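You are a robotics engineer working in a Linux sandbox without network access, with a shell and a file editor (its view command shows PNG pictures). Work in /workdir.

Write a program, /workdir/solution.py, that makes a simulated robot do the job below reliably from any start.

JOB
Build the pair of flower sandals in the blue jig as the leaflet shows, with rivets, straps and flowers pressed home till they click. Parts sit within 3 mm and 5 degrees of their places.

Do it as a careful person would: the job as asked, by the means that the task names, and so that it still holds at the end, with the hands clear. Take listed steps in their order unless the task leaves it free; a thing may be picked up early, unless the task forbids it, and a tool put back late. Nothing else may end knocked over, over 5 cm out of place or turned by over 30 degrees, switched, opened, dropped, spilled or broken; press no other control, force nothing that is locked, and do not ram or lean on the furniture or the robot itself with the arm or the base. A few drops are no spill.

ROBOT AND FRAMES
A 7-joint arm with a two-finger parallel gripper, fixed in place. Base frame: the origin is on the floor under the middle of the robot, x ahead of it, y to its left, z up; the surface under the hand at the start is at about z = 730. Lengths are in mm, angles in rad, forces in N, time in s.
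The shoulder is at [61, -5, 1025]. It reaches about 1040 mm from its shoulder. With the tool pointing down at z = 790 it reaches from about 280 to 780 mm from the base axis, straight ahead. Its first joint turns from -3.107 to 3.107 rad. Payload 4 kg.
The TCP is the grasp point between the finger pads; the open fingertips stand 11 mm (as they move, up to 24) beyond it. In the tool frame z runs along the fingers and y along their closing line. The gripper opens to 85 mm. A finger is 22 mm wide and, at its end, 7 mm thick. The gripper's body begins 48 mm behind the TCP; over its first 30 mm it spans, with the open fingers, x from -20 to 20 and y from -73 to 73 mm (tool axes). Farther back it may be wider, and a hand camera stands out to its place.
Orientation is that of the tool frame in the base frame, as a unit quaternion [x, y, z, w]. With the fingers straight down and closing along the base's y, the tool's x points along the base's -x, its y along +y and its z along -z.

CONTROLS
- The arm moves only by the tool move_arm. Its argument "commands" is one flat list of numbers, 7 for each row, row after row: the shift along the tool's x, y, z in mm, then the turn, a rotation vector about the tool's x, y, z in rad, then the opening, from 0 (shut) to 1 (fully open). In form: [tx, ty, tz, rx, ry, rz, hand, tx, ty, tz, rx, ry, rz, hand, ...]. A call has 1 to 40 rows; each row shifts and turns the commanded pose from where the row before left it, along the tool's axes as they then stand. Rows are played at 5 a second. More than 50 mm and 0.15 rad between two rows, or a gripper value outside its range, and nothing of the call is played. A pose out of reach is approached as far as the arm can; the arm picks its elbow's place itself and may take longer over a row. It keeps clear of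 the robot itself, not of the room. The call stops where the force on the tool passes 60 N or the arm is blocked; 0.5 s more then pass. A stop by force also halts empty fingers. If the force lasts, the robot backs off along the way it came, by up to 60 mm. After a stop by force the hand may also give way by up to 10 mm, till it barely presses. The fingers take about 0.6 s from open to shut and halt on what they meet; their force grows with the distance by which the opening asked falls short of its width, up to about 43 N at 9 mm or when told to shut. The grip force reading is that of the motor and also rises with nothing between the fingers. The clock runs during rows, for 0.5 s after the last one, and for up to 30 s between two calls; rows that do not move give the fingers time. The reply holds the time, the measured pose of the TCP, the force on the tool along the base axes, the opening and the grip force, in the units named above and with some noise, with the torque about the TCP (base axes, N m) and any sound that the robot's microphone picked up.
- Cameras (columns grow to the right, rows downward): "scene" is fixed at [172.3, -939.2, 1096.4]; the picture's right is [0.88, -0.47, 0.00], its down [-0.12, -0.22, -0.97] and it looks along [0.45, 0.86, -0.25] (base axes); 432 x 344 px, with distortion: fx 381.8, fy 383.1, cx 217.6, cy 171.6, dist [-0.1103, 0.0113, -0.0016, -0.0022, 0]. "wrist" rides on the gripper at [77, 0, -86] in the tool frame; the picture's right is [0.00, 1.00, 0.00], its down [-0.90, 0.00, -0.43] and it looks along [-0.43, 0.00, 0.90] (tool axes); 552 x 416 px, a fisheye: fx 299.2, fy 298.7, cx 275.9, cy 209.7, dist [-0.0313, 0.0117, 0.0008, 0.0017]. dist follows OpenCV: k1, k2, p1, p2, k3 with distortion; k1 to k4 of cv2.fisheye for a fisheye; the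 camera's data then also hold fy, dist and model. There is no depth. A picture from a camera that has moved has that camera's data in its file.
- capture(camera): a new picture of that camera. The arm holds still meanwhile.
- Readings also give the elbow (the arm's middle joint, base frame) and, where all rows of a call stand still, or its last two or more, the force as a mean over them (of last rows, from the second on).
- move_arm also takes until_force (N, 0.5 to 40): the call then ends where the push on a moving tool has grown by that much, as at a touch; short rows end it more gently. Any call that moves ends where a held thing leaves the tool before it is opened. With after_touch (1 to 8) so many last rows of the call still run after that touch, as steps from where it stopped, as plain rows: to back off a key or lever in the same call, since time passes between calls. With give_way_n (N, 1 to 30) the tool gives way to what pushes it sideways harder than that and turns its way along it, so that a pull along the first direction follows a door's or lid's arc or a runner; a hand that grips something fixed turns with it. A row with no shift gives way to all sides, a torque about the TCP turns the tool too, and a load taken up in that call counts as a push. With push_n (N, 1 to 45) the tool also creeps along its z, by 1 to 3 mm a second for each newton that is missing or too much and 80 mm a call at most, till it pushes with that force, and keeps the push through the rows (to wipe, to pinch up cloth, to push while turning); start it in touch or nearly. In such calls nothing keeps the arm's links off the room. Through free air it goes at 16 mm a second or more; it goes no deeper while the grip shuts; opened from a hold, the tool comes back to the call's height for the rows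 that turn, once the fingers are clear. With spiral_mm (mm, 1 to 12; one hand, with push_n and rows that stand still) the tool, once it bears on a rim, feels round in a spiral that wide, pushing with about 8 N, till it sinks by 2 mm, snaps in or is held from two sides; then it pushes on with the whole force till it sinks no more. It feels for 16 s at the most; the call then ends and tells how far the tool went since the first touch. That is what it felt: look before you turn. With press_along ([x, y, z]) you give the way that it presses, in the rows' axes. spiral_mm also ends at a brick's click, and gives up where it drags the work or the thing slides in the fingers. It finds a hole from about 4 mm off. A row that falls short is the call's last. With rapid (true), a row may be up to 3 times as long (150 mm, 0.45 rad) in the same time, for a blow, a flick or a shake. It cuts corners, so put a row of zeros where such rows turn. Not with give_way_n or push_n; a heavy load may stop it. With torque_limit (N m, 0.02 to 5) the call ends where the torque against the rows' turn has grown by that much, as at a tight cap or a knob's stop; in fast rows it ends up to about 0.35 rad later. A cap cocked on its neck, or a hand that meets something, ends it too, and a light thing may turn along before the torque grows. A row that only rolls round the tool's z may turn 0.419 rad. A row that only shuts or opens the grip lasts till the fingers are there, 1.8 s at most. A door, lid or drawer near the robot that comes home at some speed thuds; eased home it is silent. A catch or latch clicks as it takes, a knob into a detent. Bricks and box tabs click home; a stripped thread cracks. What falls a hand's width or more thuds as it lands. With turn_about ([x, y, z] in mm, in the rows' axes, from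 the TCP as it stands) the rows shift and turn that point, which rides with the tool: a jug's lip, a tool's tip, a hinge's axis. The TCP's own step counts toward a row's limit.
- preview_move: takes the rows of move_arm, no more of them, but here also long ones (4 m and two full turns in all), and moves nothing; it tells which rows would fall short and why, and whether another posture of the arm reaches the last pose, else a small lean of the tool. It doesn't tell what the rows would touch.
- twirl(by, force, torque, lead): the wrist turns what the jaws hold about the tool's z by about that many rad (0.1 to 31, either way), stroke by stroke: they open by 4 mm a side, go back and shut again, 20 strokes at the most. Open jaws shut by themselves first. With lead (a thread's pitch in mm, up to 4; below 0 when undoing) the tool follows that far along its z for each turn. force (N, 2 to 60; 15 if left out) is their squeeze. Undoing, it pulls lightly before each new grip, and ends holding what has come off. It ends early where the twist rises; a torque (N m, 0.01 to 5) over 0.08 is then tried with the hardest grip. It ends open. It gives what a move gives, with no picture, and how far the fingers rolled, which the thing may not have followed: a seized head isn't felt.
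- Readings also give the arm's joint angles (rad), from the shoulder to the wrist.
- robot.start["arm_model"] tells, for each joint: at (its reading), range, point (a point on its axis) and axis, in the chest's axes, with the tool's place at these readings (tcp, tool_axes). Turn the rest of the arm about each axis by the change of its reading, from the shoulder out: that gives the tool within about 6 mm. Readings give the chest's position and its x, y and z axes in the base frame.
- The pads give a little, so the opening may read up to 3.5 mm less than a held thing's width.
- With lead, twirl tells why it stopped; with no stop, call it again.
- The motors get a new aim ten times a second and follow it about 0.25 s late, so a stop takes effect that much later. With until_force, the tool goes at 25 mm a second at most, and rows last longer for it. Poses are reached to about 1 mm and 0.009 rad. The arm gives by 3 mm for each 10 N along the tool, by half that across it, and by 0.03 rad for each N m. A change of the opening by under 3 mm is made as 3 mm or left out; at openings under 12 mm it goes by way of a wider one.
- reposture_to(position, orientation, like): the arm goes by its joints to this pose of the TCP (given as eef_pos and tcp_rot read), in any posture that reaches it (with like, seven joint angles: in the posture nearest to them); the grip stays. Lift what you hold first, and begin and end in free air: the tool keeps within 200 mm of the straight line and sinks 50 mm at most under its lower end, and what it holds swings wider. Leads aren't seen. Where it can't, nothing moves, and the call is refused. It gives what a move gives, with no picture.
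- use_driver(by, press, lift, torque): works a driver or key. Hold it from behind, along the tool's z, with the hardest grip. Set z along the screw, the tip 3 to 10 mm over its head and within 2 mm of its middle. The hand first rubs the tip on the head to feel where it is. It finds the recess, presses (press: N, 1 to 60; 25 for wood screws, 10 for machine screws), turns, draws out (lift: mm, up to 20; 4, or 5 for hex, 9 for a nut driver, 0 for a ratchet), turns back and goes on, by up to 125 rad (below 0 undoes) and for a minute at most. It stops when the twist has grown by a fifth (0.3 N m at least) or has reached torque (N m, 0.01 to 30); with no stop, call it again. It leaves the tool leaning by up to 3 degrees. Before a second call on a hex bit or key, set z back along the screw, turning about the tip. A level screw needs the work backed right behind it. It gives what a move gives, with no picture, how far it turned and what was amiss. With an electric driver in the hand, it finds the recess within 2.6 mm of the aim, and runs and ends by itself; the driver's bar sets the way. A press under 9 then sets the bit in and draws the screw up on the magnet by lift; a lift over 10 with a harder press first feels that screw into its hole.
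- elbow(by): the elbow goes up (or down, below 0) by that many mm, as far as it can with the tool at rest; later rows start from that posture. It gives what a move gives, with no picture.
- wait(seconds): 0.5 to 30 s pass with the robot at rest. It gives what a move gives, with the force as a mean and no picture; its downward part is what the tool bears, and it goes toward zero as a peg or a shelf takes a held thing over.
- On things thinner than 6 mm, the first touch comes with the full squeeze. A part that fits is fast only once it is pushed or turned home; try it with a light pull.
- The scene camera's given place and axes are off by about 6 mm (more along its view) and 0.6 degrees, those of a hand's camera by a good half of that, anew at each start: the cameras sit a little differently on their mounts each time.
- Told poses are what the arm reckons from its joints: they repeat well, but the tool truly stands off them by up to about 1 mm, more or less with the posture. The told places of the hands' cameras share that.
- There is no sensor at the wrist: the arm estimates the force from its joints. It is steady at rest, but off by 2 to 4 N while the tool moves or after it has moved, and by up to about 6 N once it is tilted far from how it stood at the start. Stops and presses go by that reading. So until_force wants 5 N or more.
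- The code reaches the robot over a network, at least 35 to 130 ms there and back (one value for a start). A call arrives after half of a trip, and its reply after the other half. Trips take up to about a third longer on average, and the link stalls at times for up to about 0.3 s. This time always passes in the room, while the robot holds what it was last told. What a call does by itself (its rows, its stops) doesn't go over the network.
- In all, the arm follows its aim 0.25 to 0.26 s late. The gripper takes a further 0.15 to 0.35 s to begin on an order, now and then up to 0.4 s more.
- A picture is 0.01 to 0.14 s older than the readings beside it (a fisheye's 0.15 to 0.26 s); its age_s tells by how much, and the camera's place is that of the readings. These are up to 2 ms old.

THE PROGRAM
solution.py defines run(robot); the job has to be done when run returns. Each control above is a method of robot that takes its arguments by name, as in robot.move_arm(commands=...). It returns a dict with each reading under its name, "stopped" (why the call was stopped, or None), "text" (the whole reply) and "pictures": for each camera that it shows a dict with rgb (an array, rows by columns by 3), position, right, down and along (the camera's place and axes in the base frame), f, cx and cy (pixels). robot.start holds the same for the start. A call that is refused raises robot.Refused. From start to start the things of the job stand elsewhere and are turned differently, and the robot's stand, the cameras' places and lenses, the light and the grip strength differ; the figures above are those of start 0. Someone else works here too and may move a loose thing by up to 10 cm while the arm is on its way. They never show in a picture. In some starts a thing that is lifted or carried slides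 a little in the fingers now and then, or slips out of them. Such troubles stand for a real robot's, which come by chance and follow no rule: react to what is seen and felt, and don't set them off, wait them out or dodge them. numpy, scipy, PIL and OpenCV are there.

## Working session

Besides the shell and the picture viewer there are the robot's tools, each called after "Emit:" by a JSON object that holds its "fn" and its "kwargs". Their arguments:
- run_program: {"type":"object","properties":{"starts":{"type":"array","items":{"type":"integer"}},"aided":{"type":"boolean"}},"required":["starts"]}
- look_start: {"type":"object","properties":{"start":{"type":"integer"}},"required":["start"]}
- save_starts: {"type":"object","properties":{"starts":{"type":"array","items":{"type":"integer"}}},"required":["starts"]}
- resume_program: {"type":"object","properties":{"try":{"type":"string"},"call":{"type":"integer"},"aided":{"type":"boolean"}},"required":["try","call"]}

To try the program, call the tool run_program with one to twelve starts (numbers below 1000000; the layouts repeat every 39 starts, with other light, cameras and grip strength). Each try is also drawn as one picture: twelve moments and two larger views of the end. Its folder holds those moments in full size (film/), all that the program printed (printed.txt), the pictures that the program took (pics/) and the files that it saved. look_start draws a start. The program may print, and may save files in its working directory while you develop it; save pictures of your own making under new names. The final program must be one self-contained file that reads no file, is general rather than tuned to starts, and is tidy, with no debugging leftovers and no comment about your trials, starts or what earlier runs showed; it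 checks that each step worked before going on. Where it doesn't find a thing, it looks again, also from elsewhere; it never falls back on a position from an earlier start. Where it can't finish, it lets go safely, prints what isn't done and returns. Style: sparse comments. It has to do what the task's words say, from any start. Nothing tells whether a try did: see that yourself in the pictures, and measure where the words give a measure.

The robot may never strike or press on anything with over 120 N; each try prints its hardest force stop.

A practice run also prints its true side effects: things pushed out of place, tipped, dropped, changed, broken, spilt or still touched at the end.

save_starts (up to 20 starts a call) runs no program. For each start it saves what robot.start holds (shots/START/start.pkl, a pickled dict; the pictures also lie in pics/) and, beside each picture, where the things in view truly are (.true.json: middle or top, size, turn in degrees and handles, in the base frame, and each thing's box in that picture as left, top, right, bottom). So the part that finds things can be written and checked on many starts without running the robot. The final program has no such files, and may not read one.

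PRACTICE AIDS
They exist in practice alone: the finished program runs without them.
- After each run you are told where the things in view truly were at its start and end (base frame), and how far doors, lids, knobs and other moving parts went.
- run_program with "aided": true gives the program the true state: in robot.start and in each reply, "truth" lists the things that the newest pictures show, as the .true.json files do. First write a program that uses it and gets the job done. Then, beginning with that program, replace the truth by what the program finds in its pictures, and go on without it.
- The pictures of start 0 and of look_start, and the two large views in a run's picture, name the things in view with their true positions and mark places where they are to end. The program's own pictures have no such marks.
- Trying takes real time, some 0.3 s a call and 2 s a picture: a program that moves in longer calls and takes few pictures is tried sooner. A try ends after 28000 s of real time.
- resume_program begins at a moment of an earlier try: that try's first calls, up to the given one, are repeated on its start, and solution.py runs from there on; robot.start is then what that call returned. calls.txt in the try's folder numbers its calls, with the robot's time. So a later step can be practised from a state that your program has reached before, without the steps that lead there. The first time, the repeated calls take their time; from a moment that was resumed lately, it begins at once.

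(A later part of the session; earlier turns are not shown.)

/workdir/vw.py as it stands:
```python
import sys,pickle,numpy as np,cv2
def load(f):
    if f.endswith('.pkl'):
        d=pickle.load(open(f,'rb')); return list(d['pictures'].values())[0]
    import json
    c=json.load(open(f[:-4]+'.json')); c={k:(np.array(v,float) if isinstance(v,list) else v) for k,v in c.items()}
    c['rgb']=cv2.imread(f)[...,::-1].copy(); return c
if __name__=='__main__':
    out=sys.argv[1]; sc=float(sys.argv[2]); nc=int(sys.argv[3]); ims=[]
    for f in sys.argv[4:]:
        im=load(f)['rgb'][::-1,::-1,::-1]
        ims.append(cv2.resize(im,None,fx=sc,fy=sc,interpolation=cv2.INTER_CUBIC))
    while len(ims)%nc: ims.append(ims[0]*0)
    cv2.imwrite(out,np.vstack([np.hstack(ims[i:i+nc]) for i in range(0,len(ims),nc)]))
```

View /workdir/v/b.png

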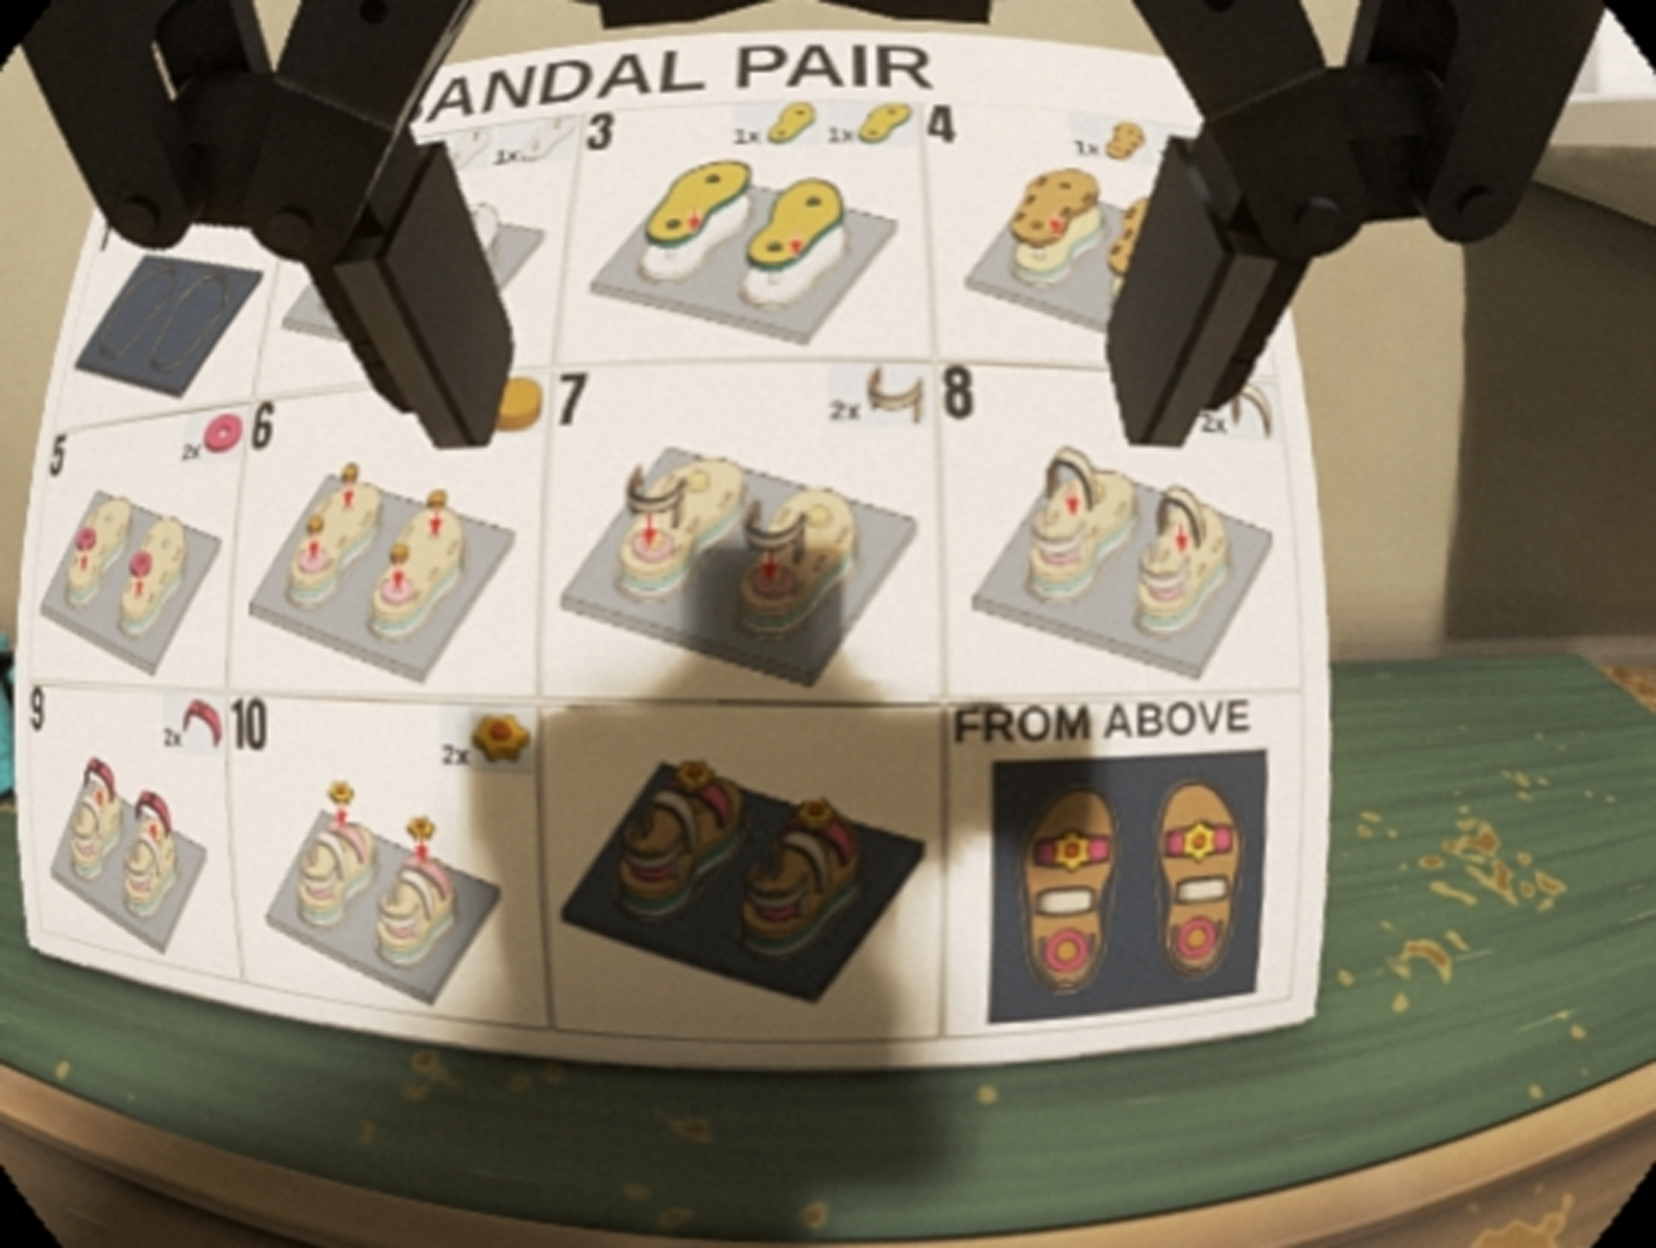

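View /workdir/v/c.png

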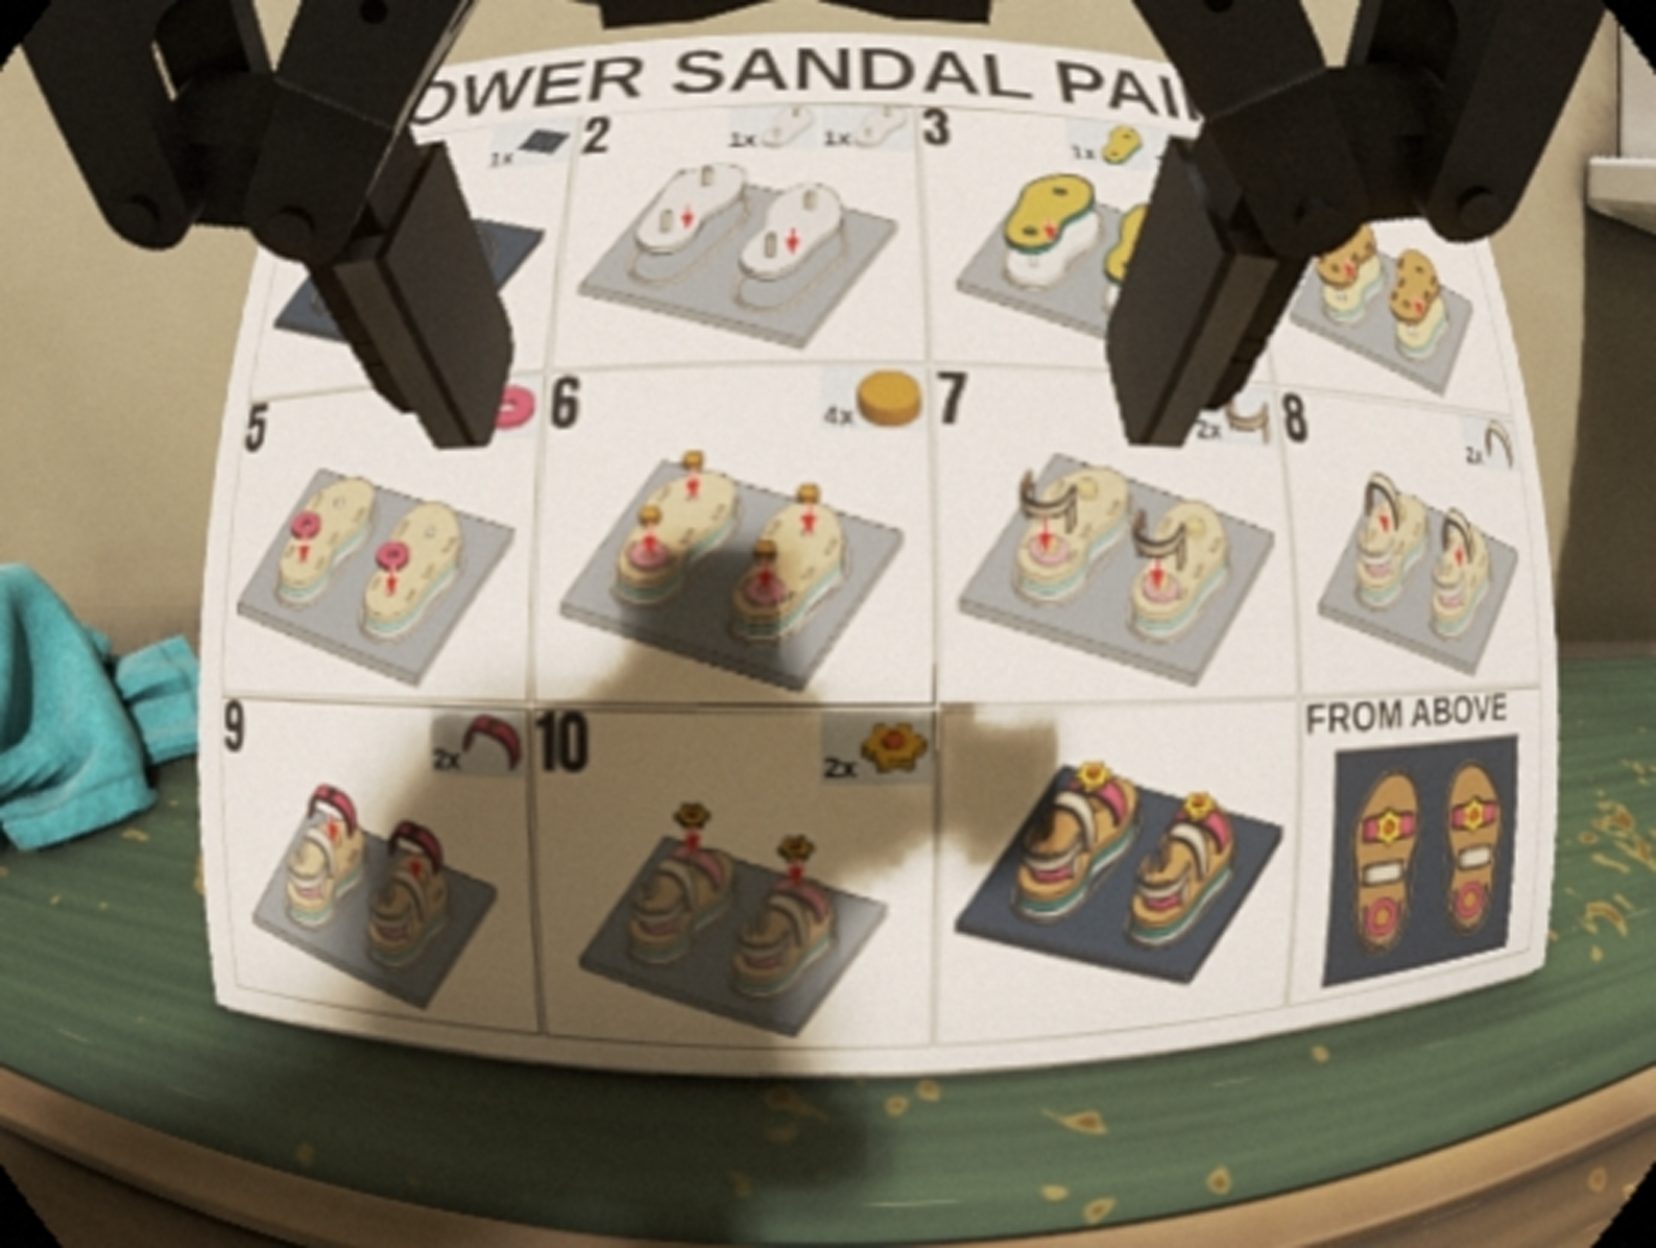

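```bash
cd /workdir; R=runs/003_start1; python3 vw.py v/a.png 1.7 2 $R/c0.pkl $R/c1.pkl $R/c2.pkl $R/c5.pkl; python3 vw.py v/b.png 1.7 2 $R/c6.pkl $R/c7.pkl $R/c9.pkl $R/c10.pkl; python3 vw.py v/c.png 3 1 $R/top.pkl
```

```text
(no output)
```

View /workdir/v/a.png

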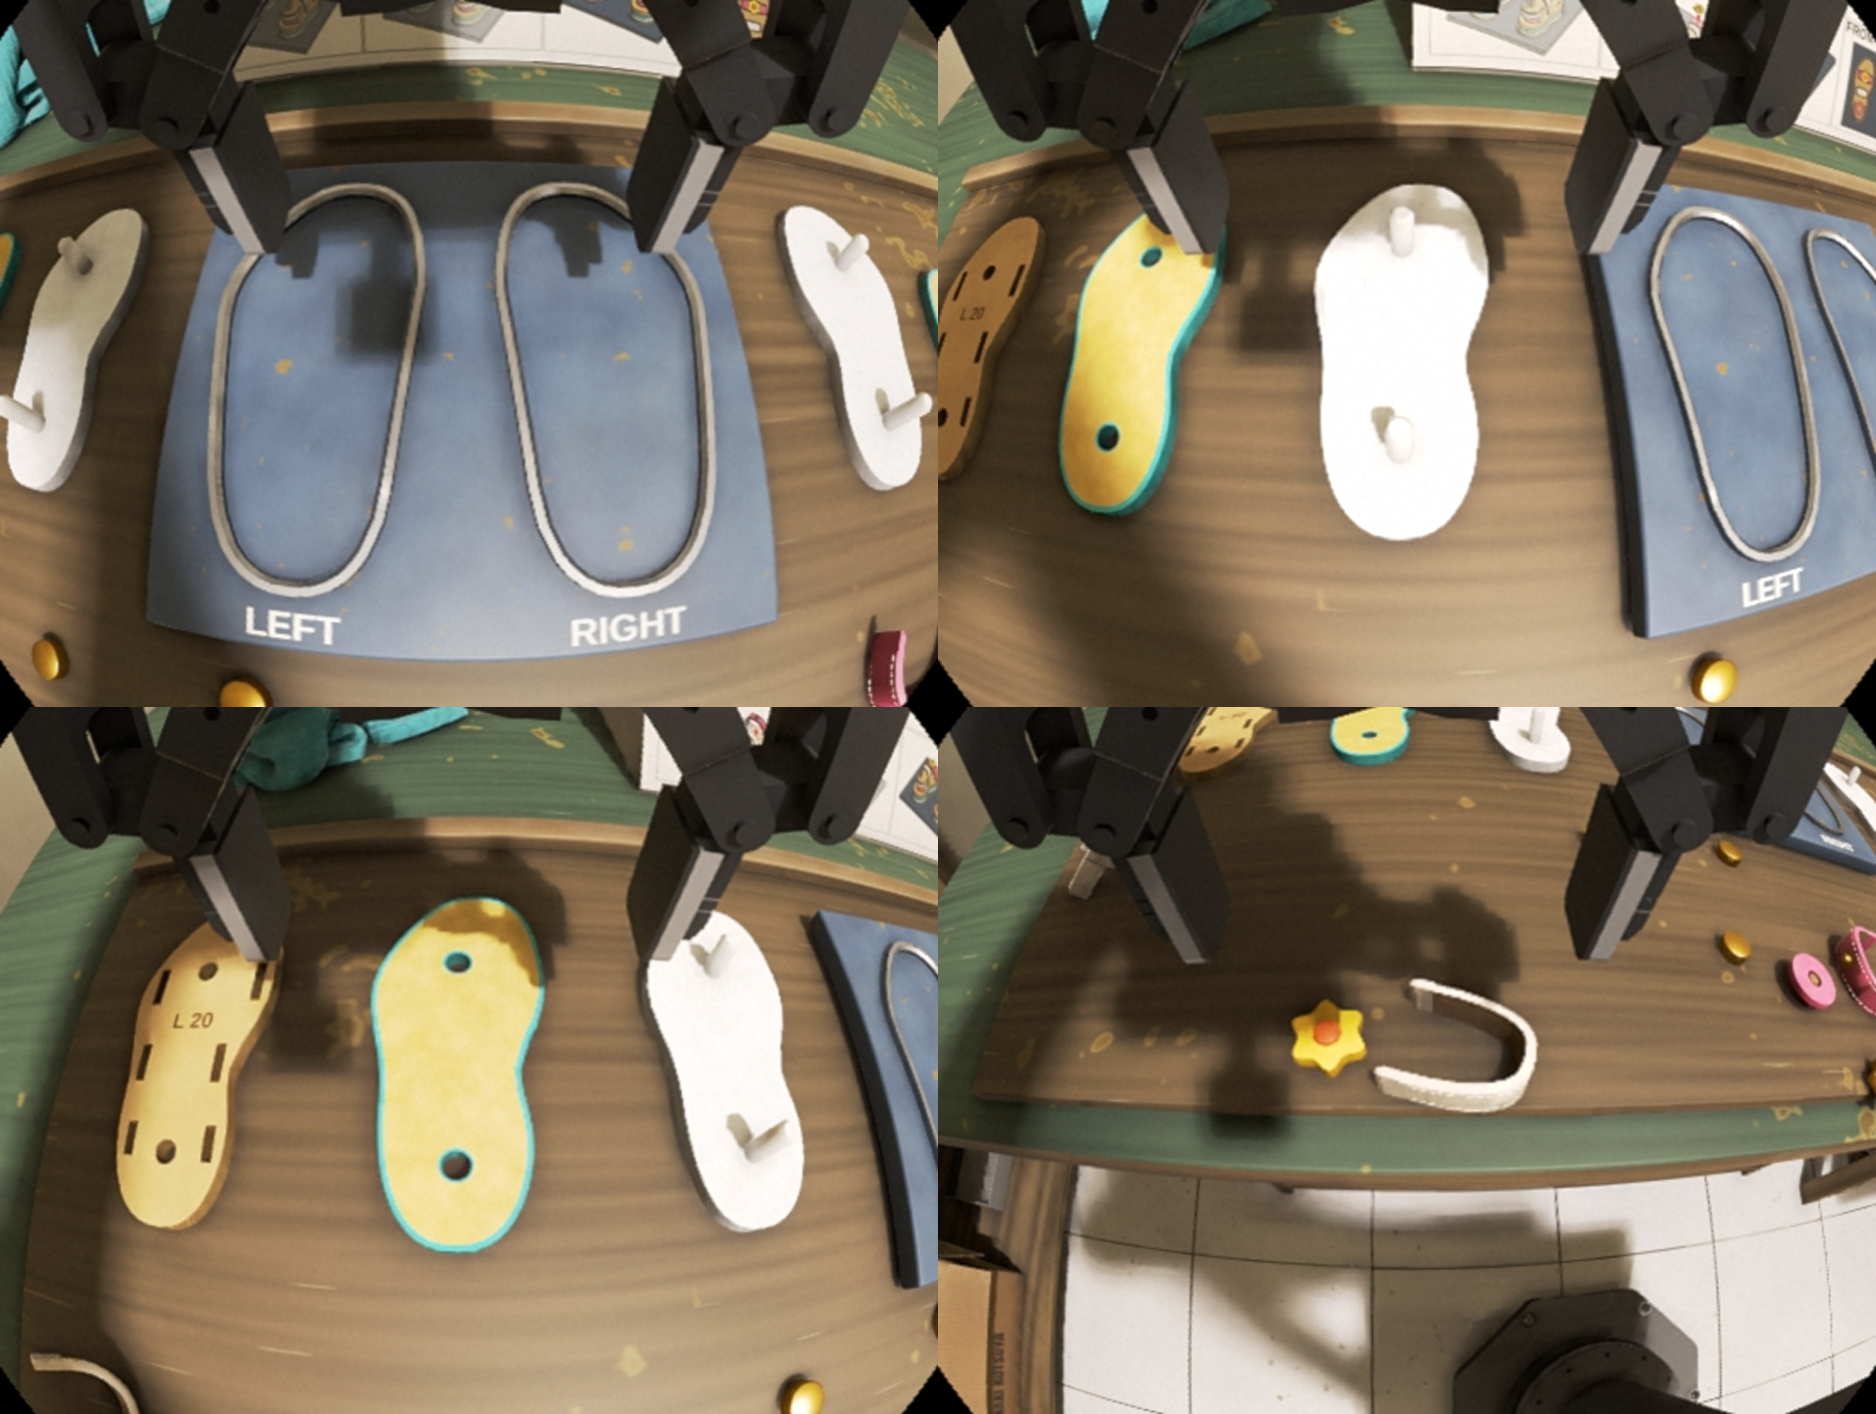

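View /workdir/v/b.png

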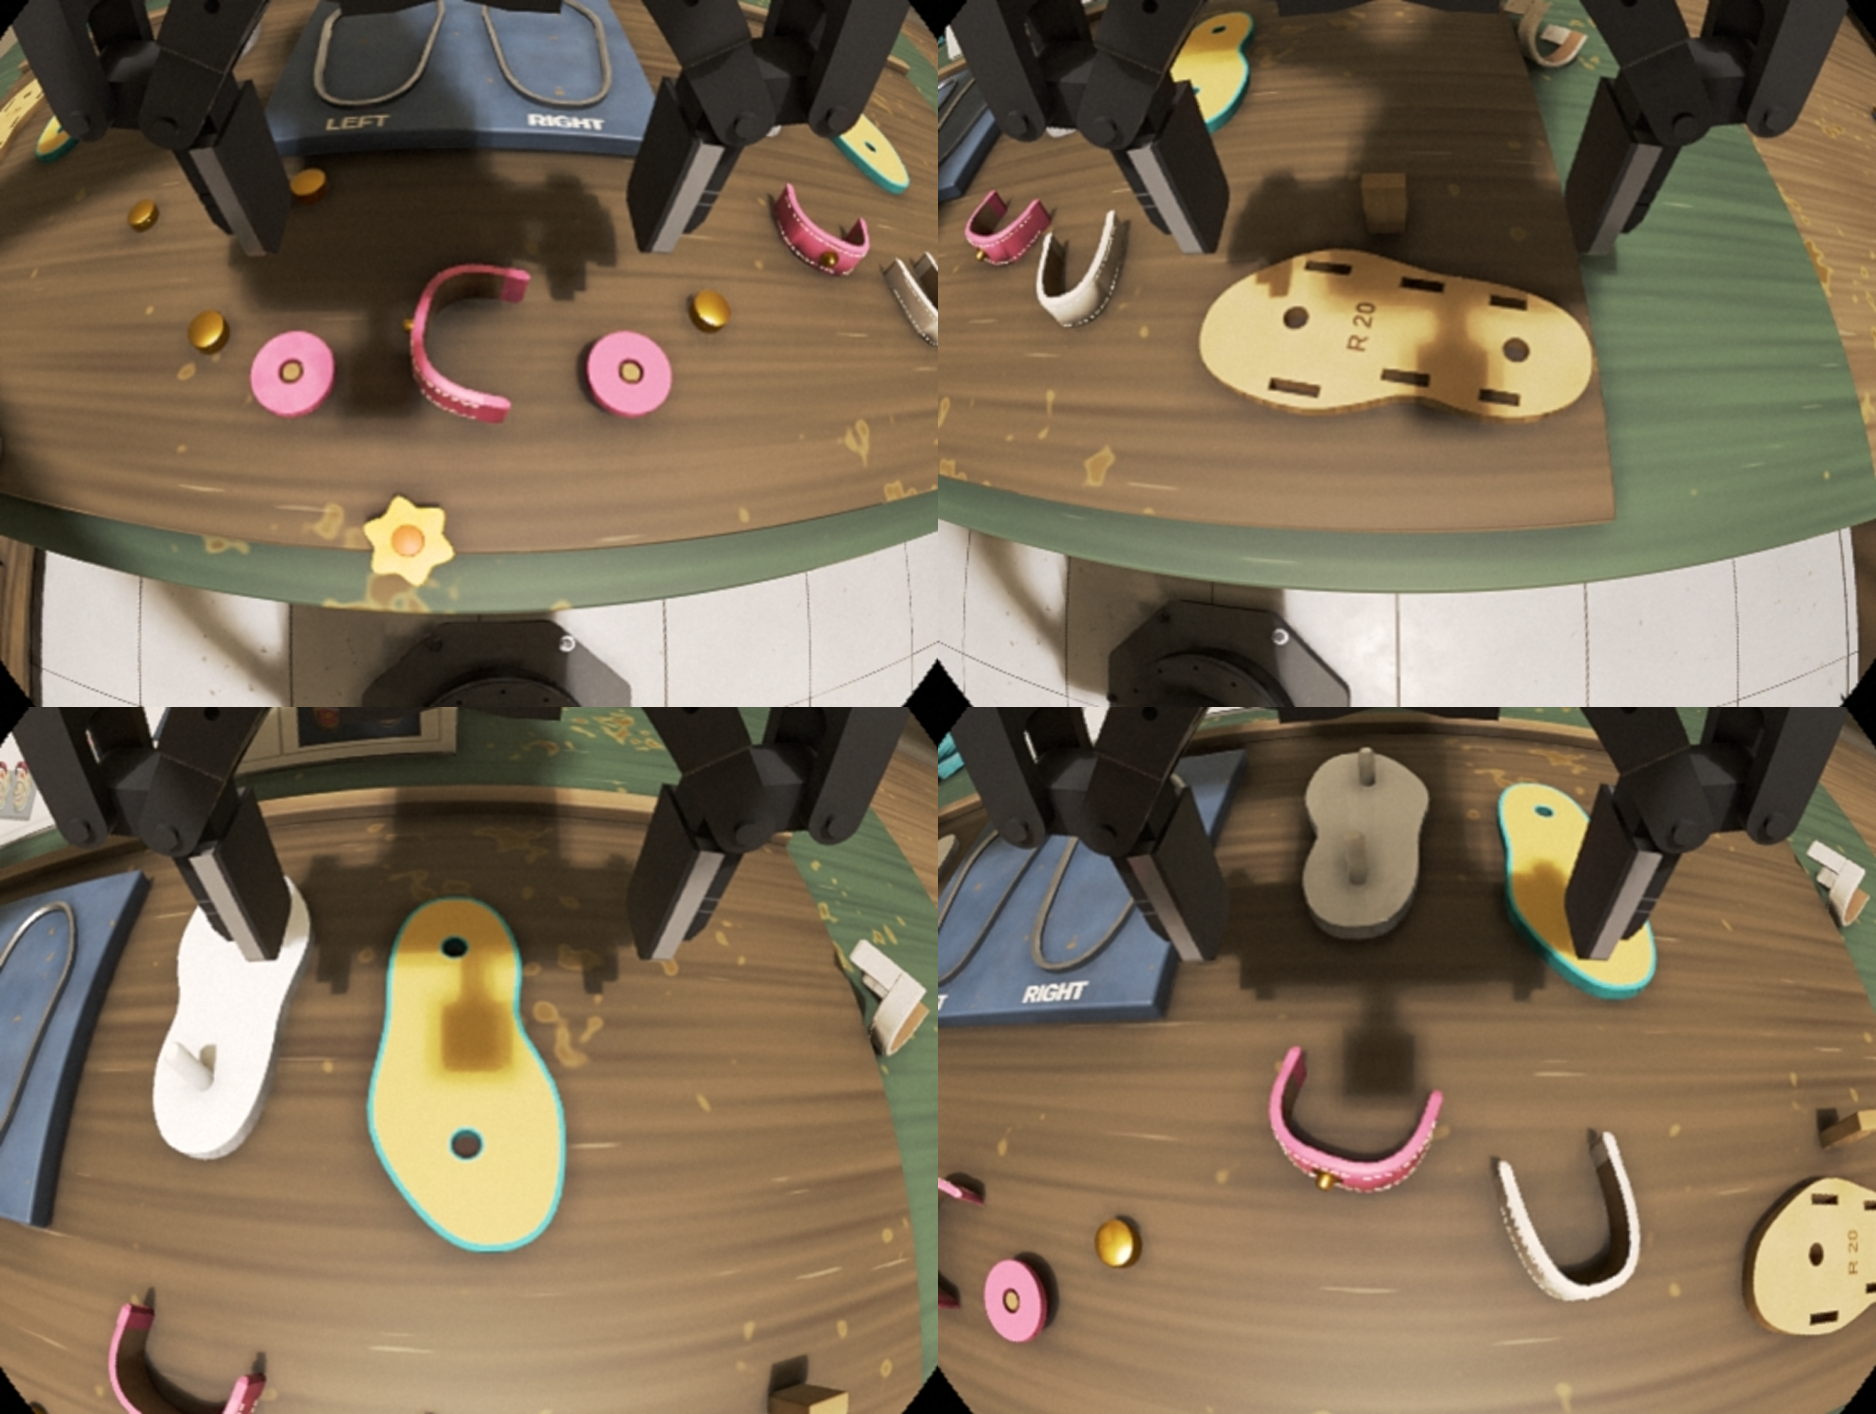

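```bash
cd /workdir; cat > geo.py <<'E'
import numpy as np, cv2
def project(c,P):
    P=np.asarray(P,float); d=P-c['position']
    x=d@c['right']; y=d@c['down']; z=d@c['along']
    k=c['dist']
    if c['model']=='fisheye':
        r=np.hypot(x,y)+1e-12; t=np.arctan2(r,z); t2=t*t
        s=t*(1+t2*(k[0]+t2*(k[1]+t2*(k[2]+t2*k[3]))))/r
        return np.stack([c['cx']+c['f']*x*s,c['cy']+c['fy']*y*s],-1)
    a=x/z;b=y/z;r2=a*a+b*b; g=1+k[0]*r2+k[1]*r2*r2+k[4]*r2**3
    return np.stack([c['cx']+c['f']*(a*g+2*k[2]*a*b+k[3]*(r2+2*a*a)),c['cy']+c['fy']*(b*g+k[2]*(r2+2*b*b)+2*k[3]*a*b)],-1)
def ortho(c,x0,x1,y0,y1,z,res):
    # up = +x, left = +y
    X,Y=np.meshgrid(np.arange(x1,x0,-res),np.arange(y1,y0,-res),indexing='ij')
    uv=project(c,np.stack([X,Y,np.full_like(X,z,dtype=float)],-1)).astype(np.float32)
    return cv2.remap(c['rgb'],uv[...,0],uv[...,1],cv2.INTER_CUBIC)
E
cat > ov.py <<'E'
from vw import *; from geo import *; import json
for g in range(2):
  ims=[]
  for s in range(g*10,g*10+10):
    c=load(f'shots/{s}/pics/000_wrist.png')
    T=json.load(open(f'shots/{s}/pics/000_wrist.true.json'))['things']+json.load(open(f'shots/{s}/pics/000_scene.true.json'))['things']
    o=[t for t in T if t['name']=='left outsole'][0]['centre']; jx,jy=o[0],o[1]-170
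    print(s,jx,jy)
    im=ortho(c,jx-330,jx+170,jy-580,jy+580,743,1.25)[...,::-1].copy()
    cv2.putText(im,str(s),(5,25),0,1,(0,0,255),2); ims.append(im)
  cv2.imwrite(f'v/ov{g}.png',np.vstack([np.hstack(ims[i:i+2]) for i in range(0,10,2)]))
E
python3 ov.py | tr '\n' ';'
```

```text
0 735.0 5.0;1 585.0 55.0;2 585.0 5.0;3 685.0 55.0;4 685.0 155.0;5 635.0 105.0;6 635.0 55.0;7 685.0 205.0;8 735.0 5.0;9 685.0 5.0;10 635.0 155.0;11 685.0 205.0;12 635.0 205.0;13 685.0 55.0;14 685.0 5.0;15 585.0 55.0;16 685.0 5.0;17 685.0 155.0;18 735.0 55.0;19 685.0 105.0;
```

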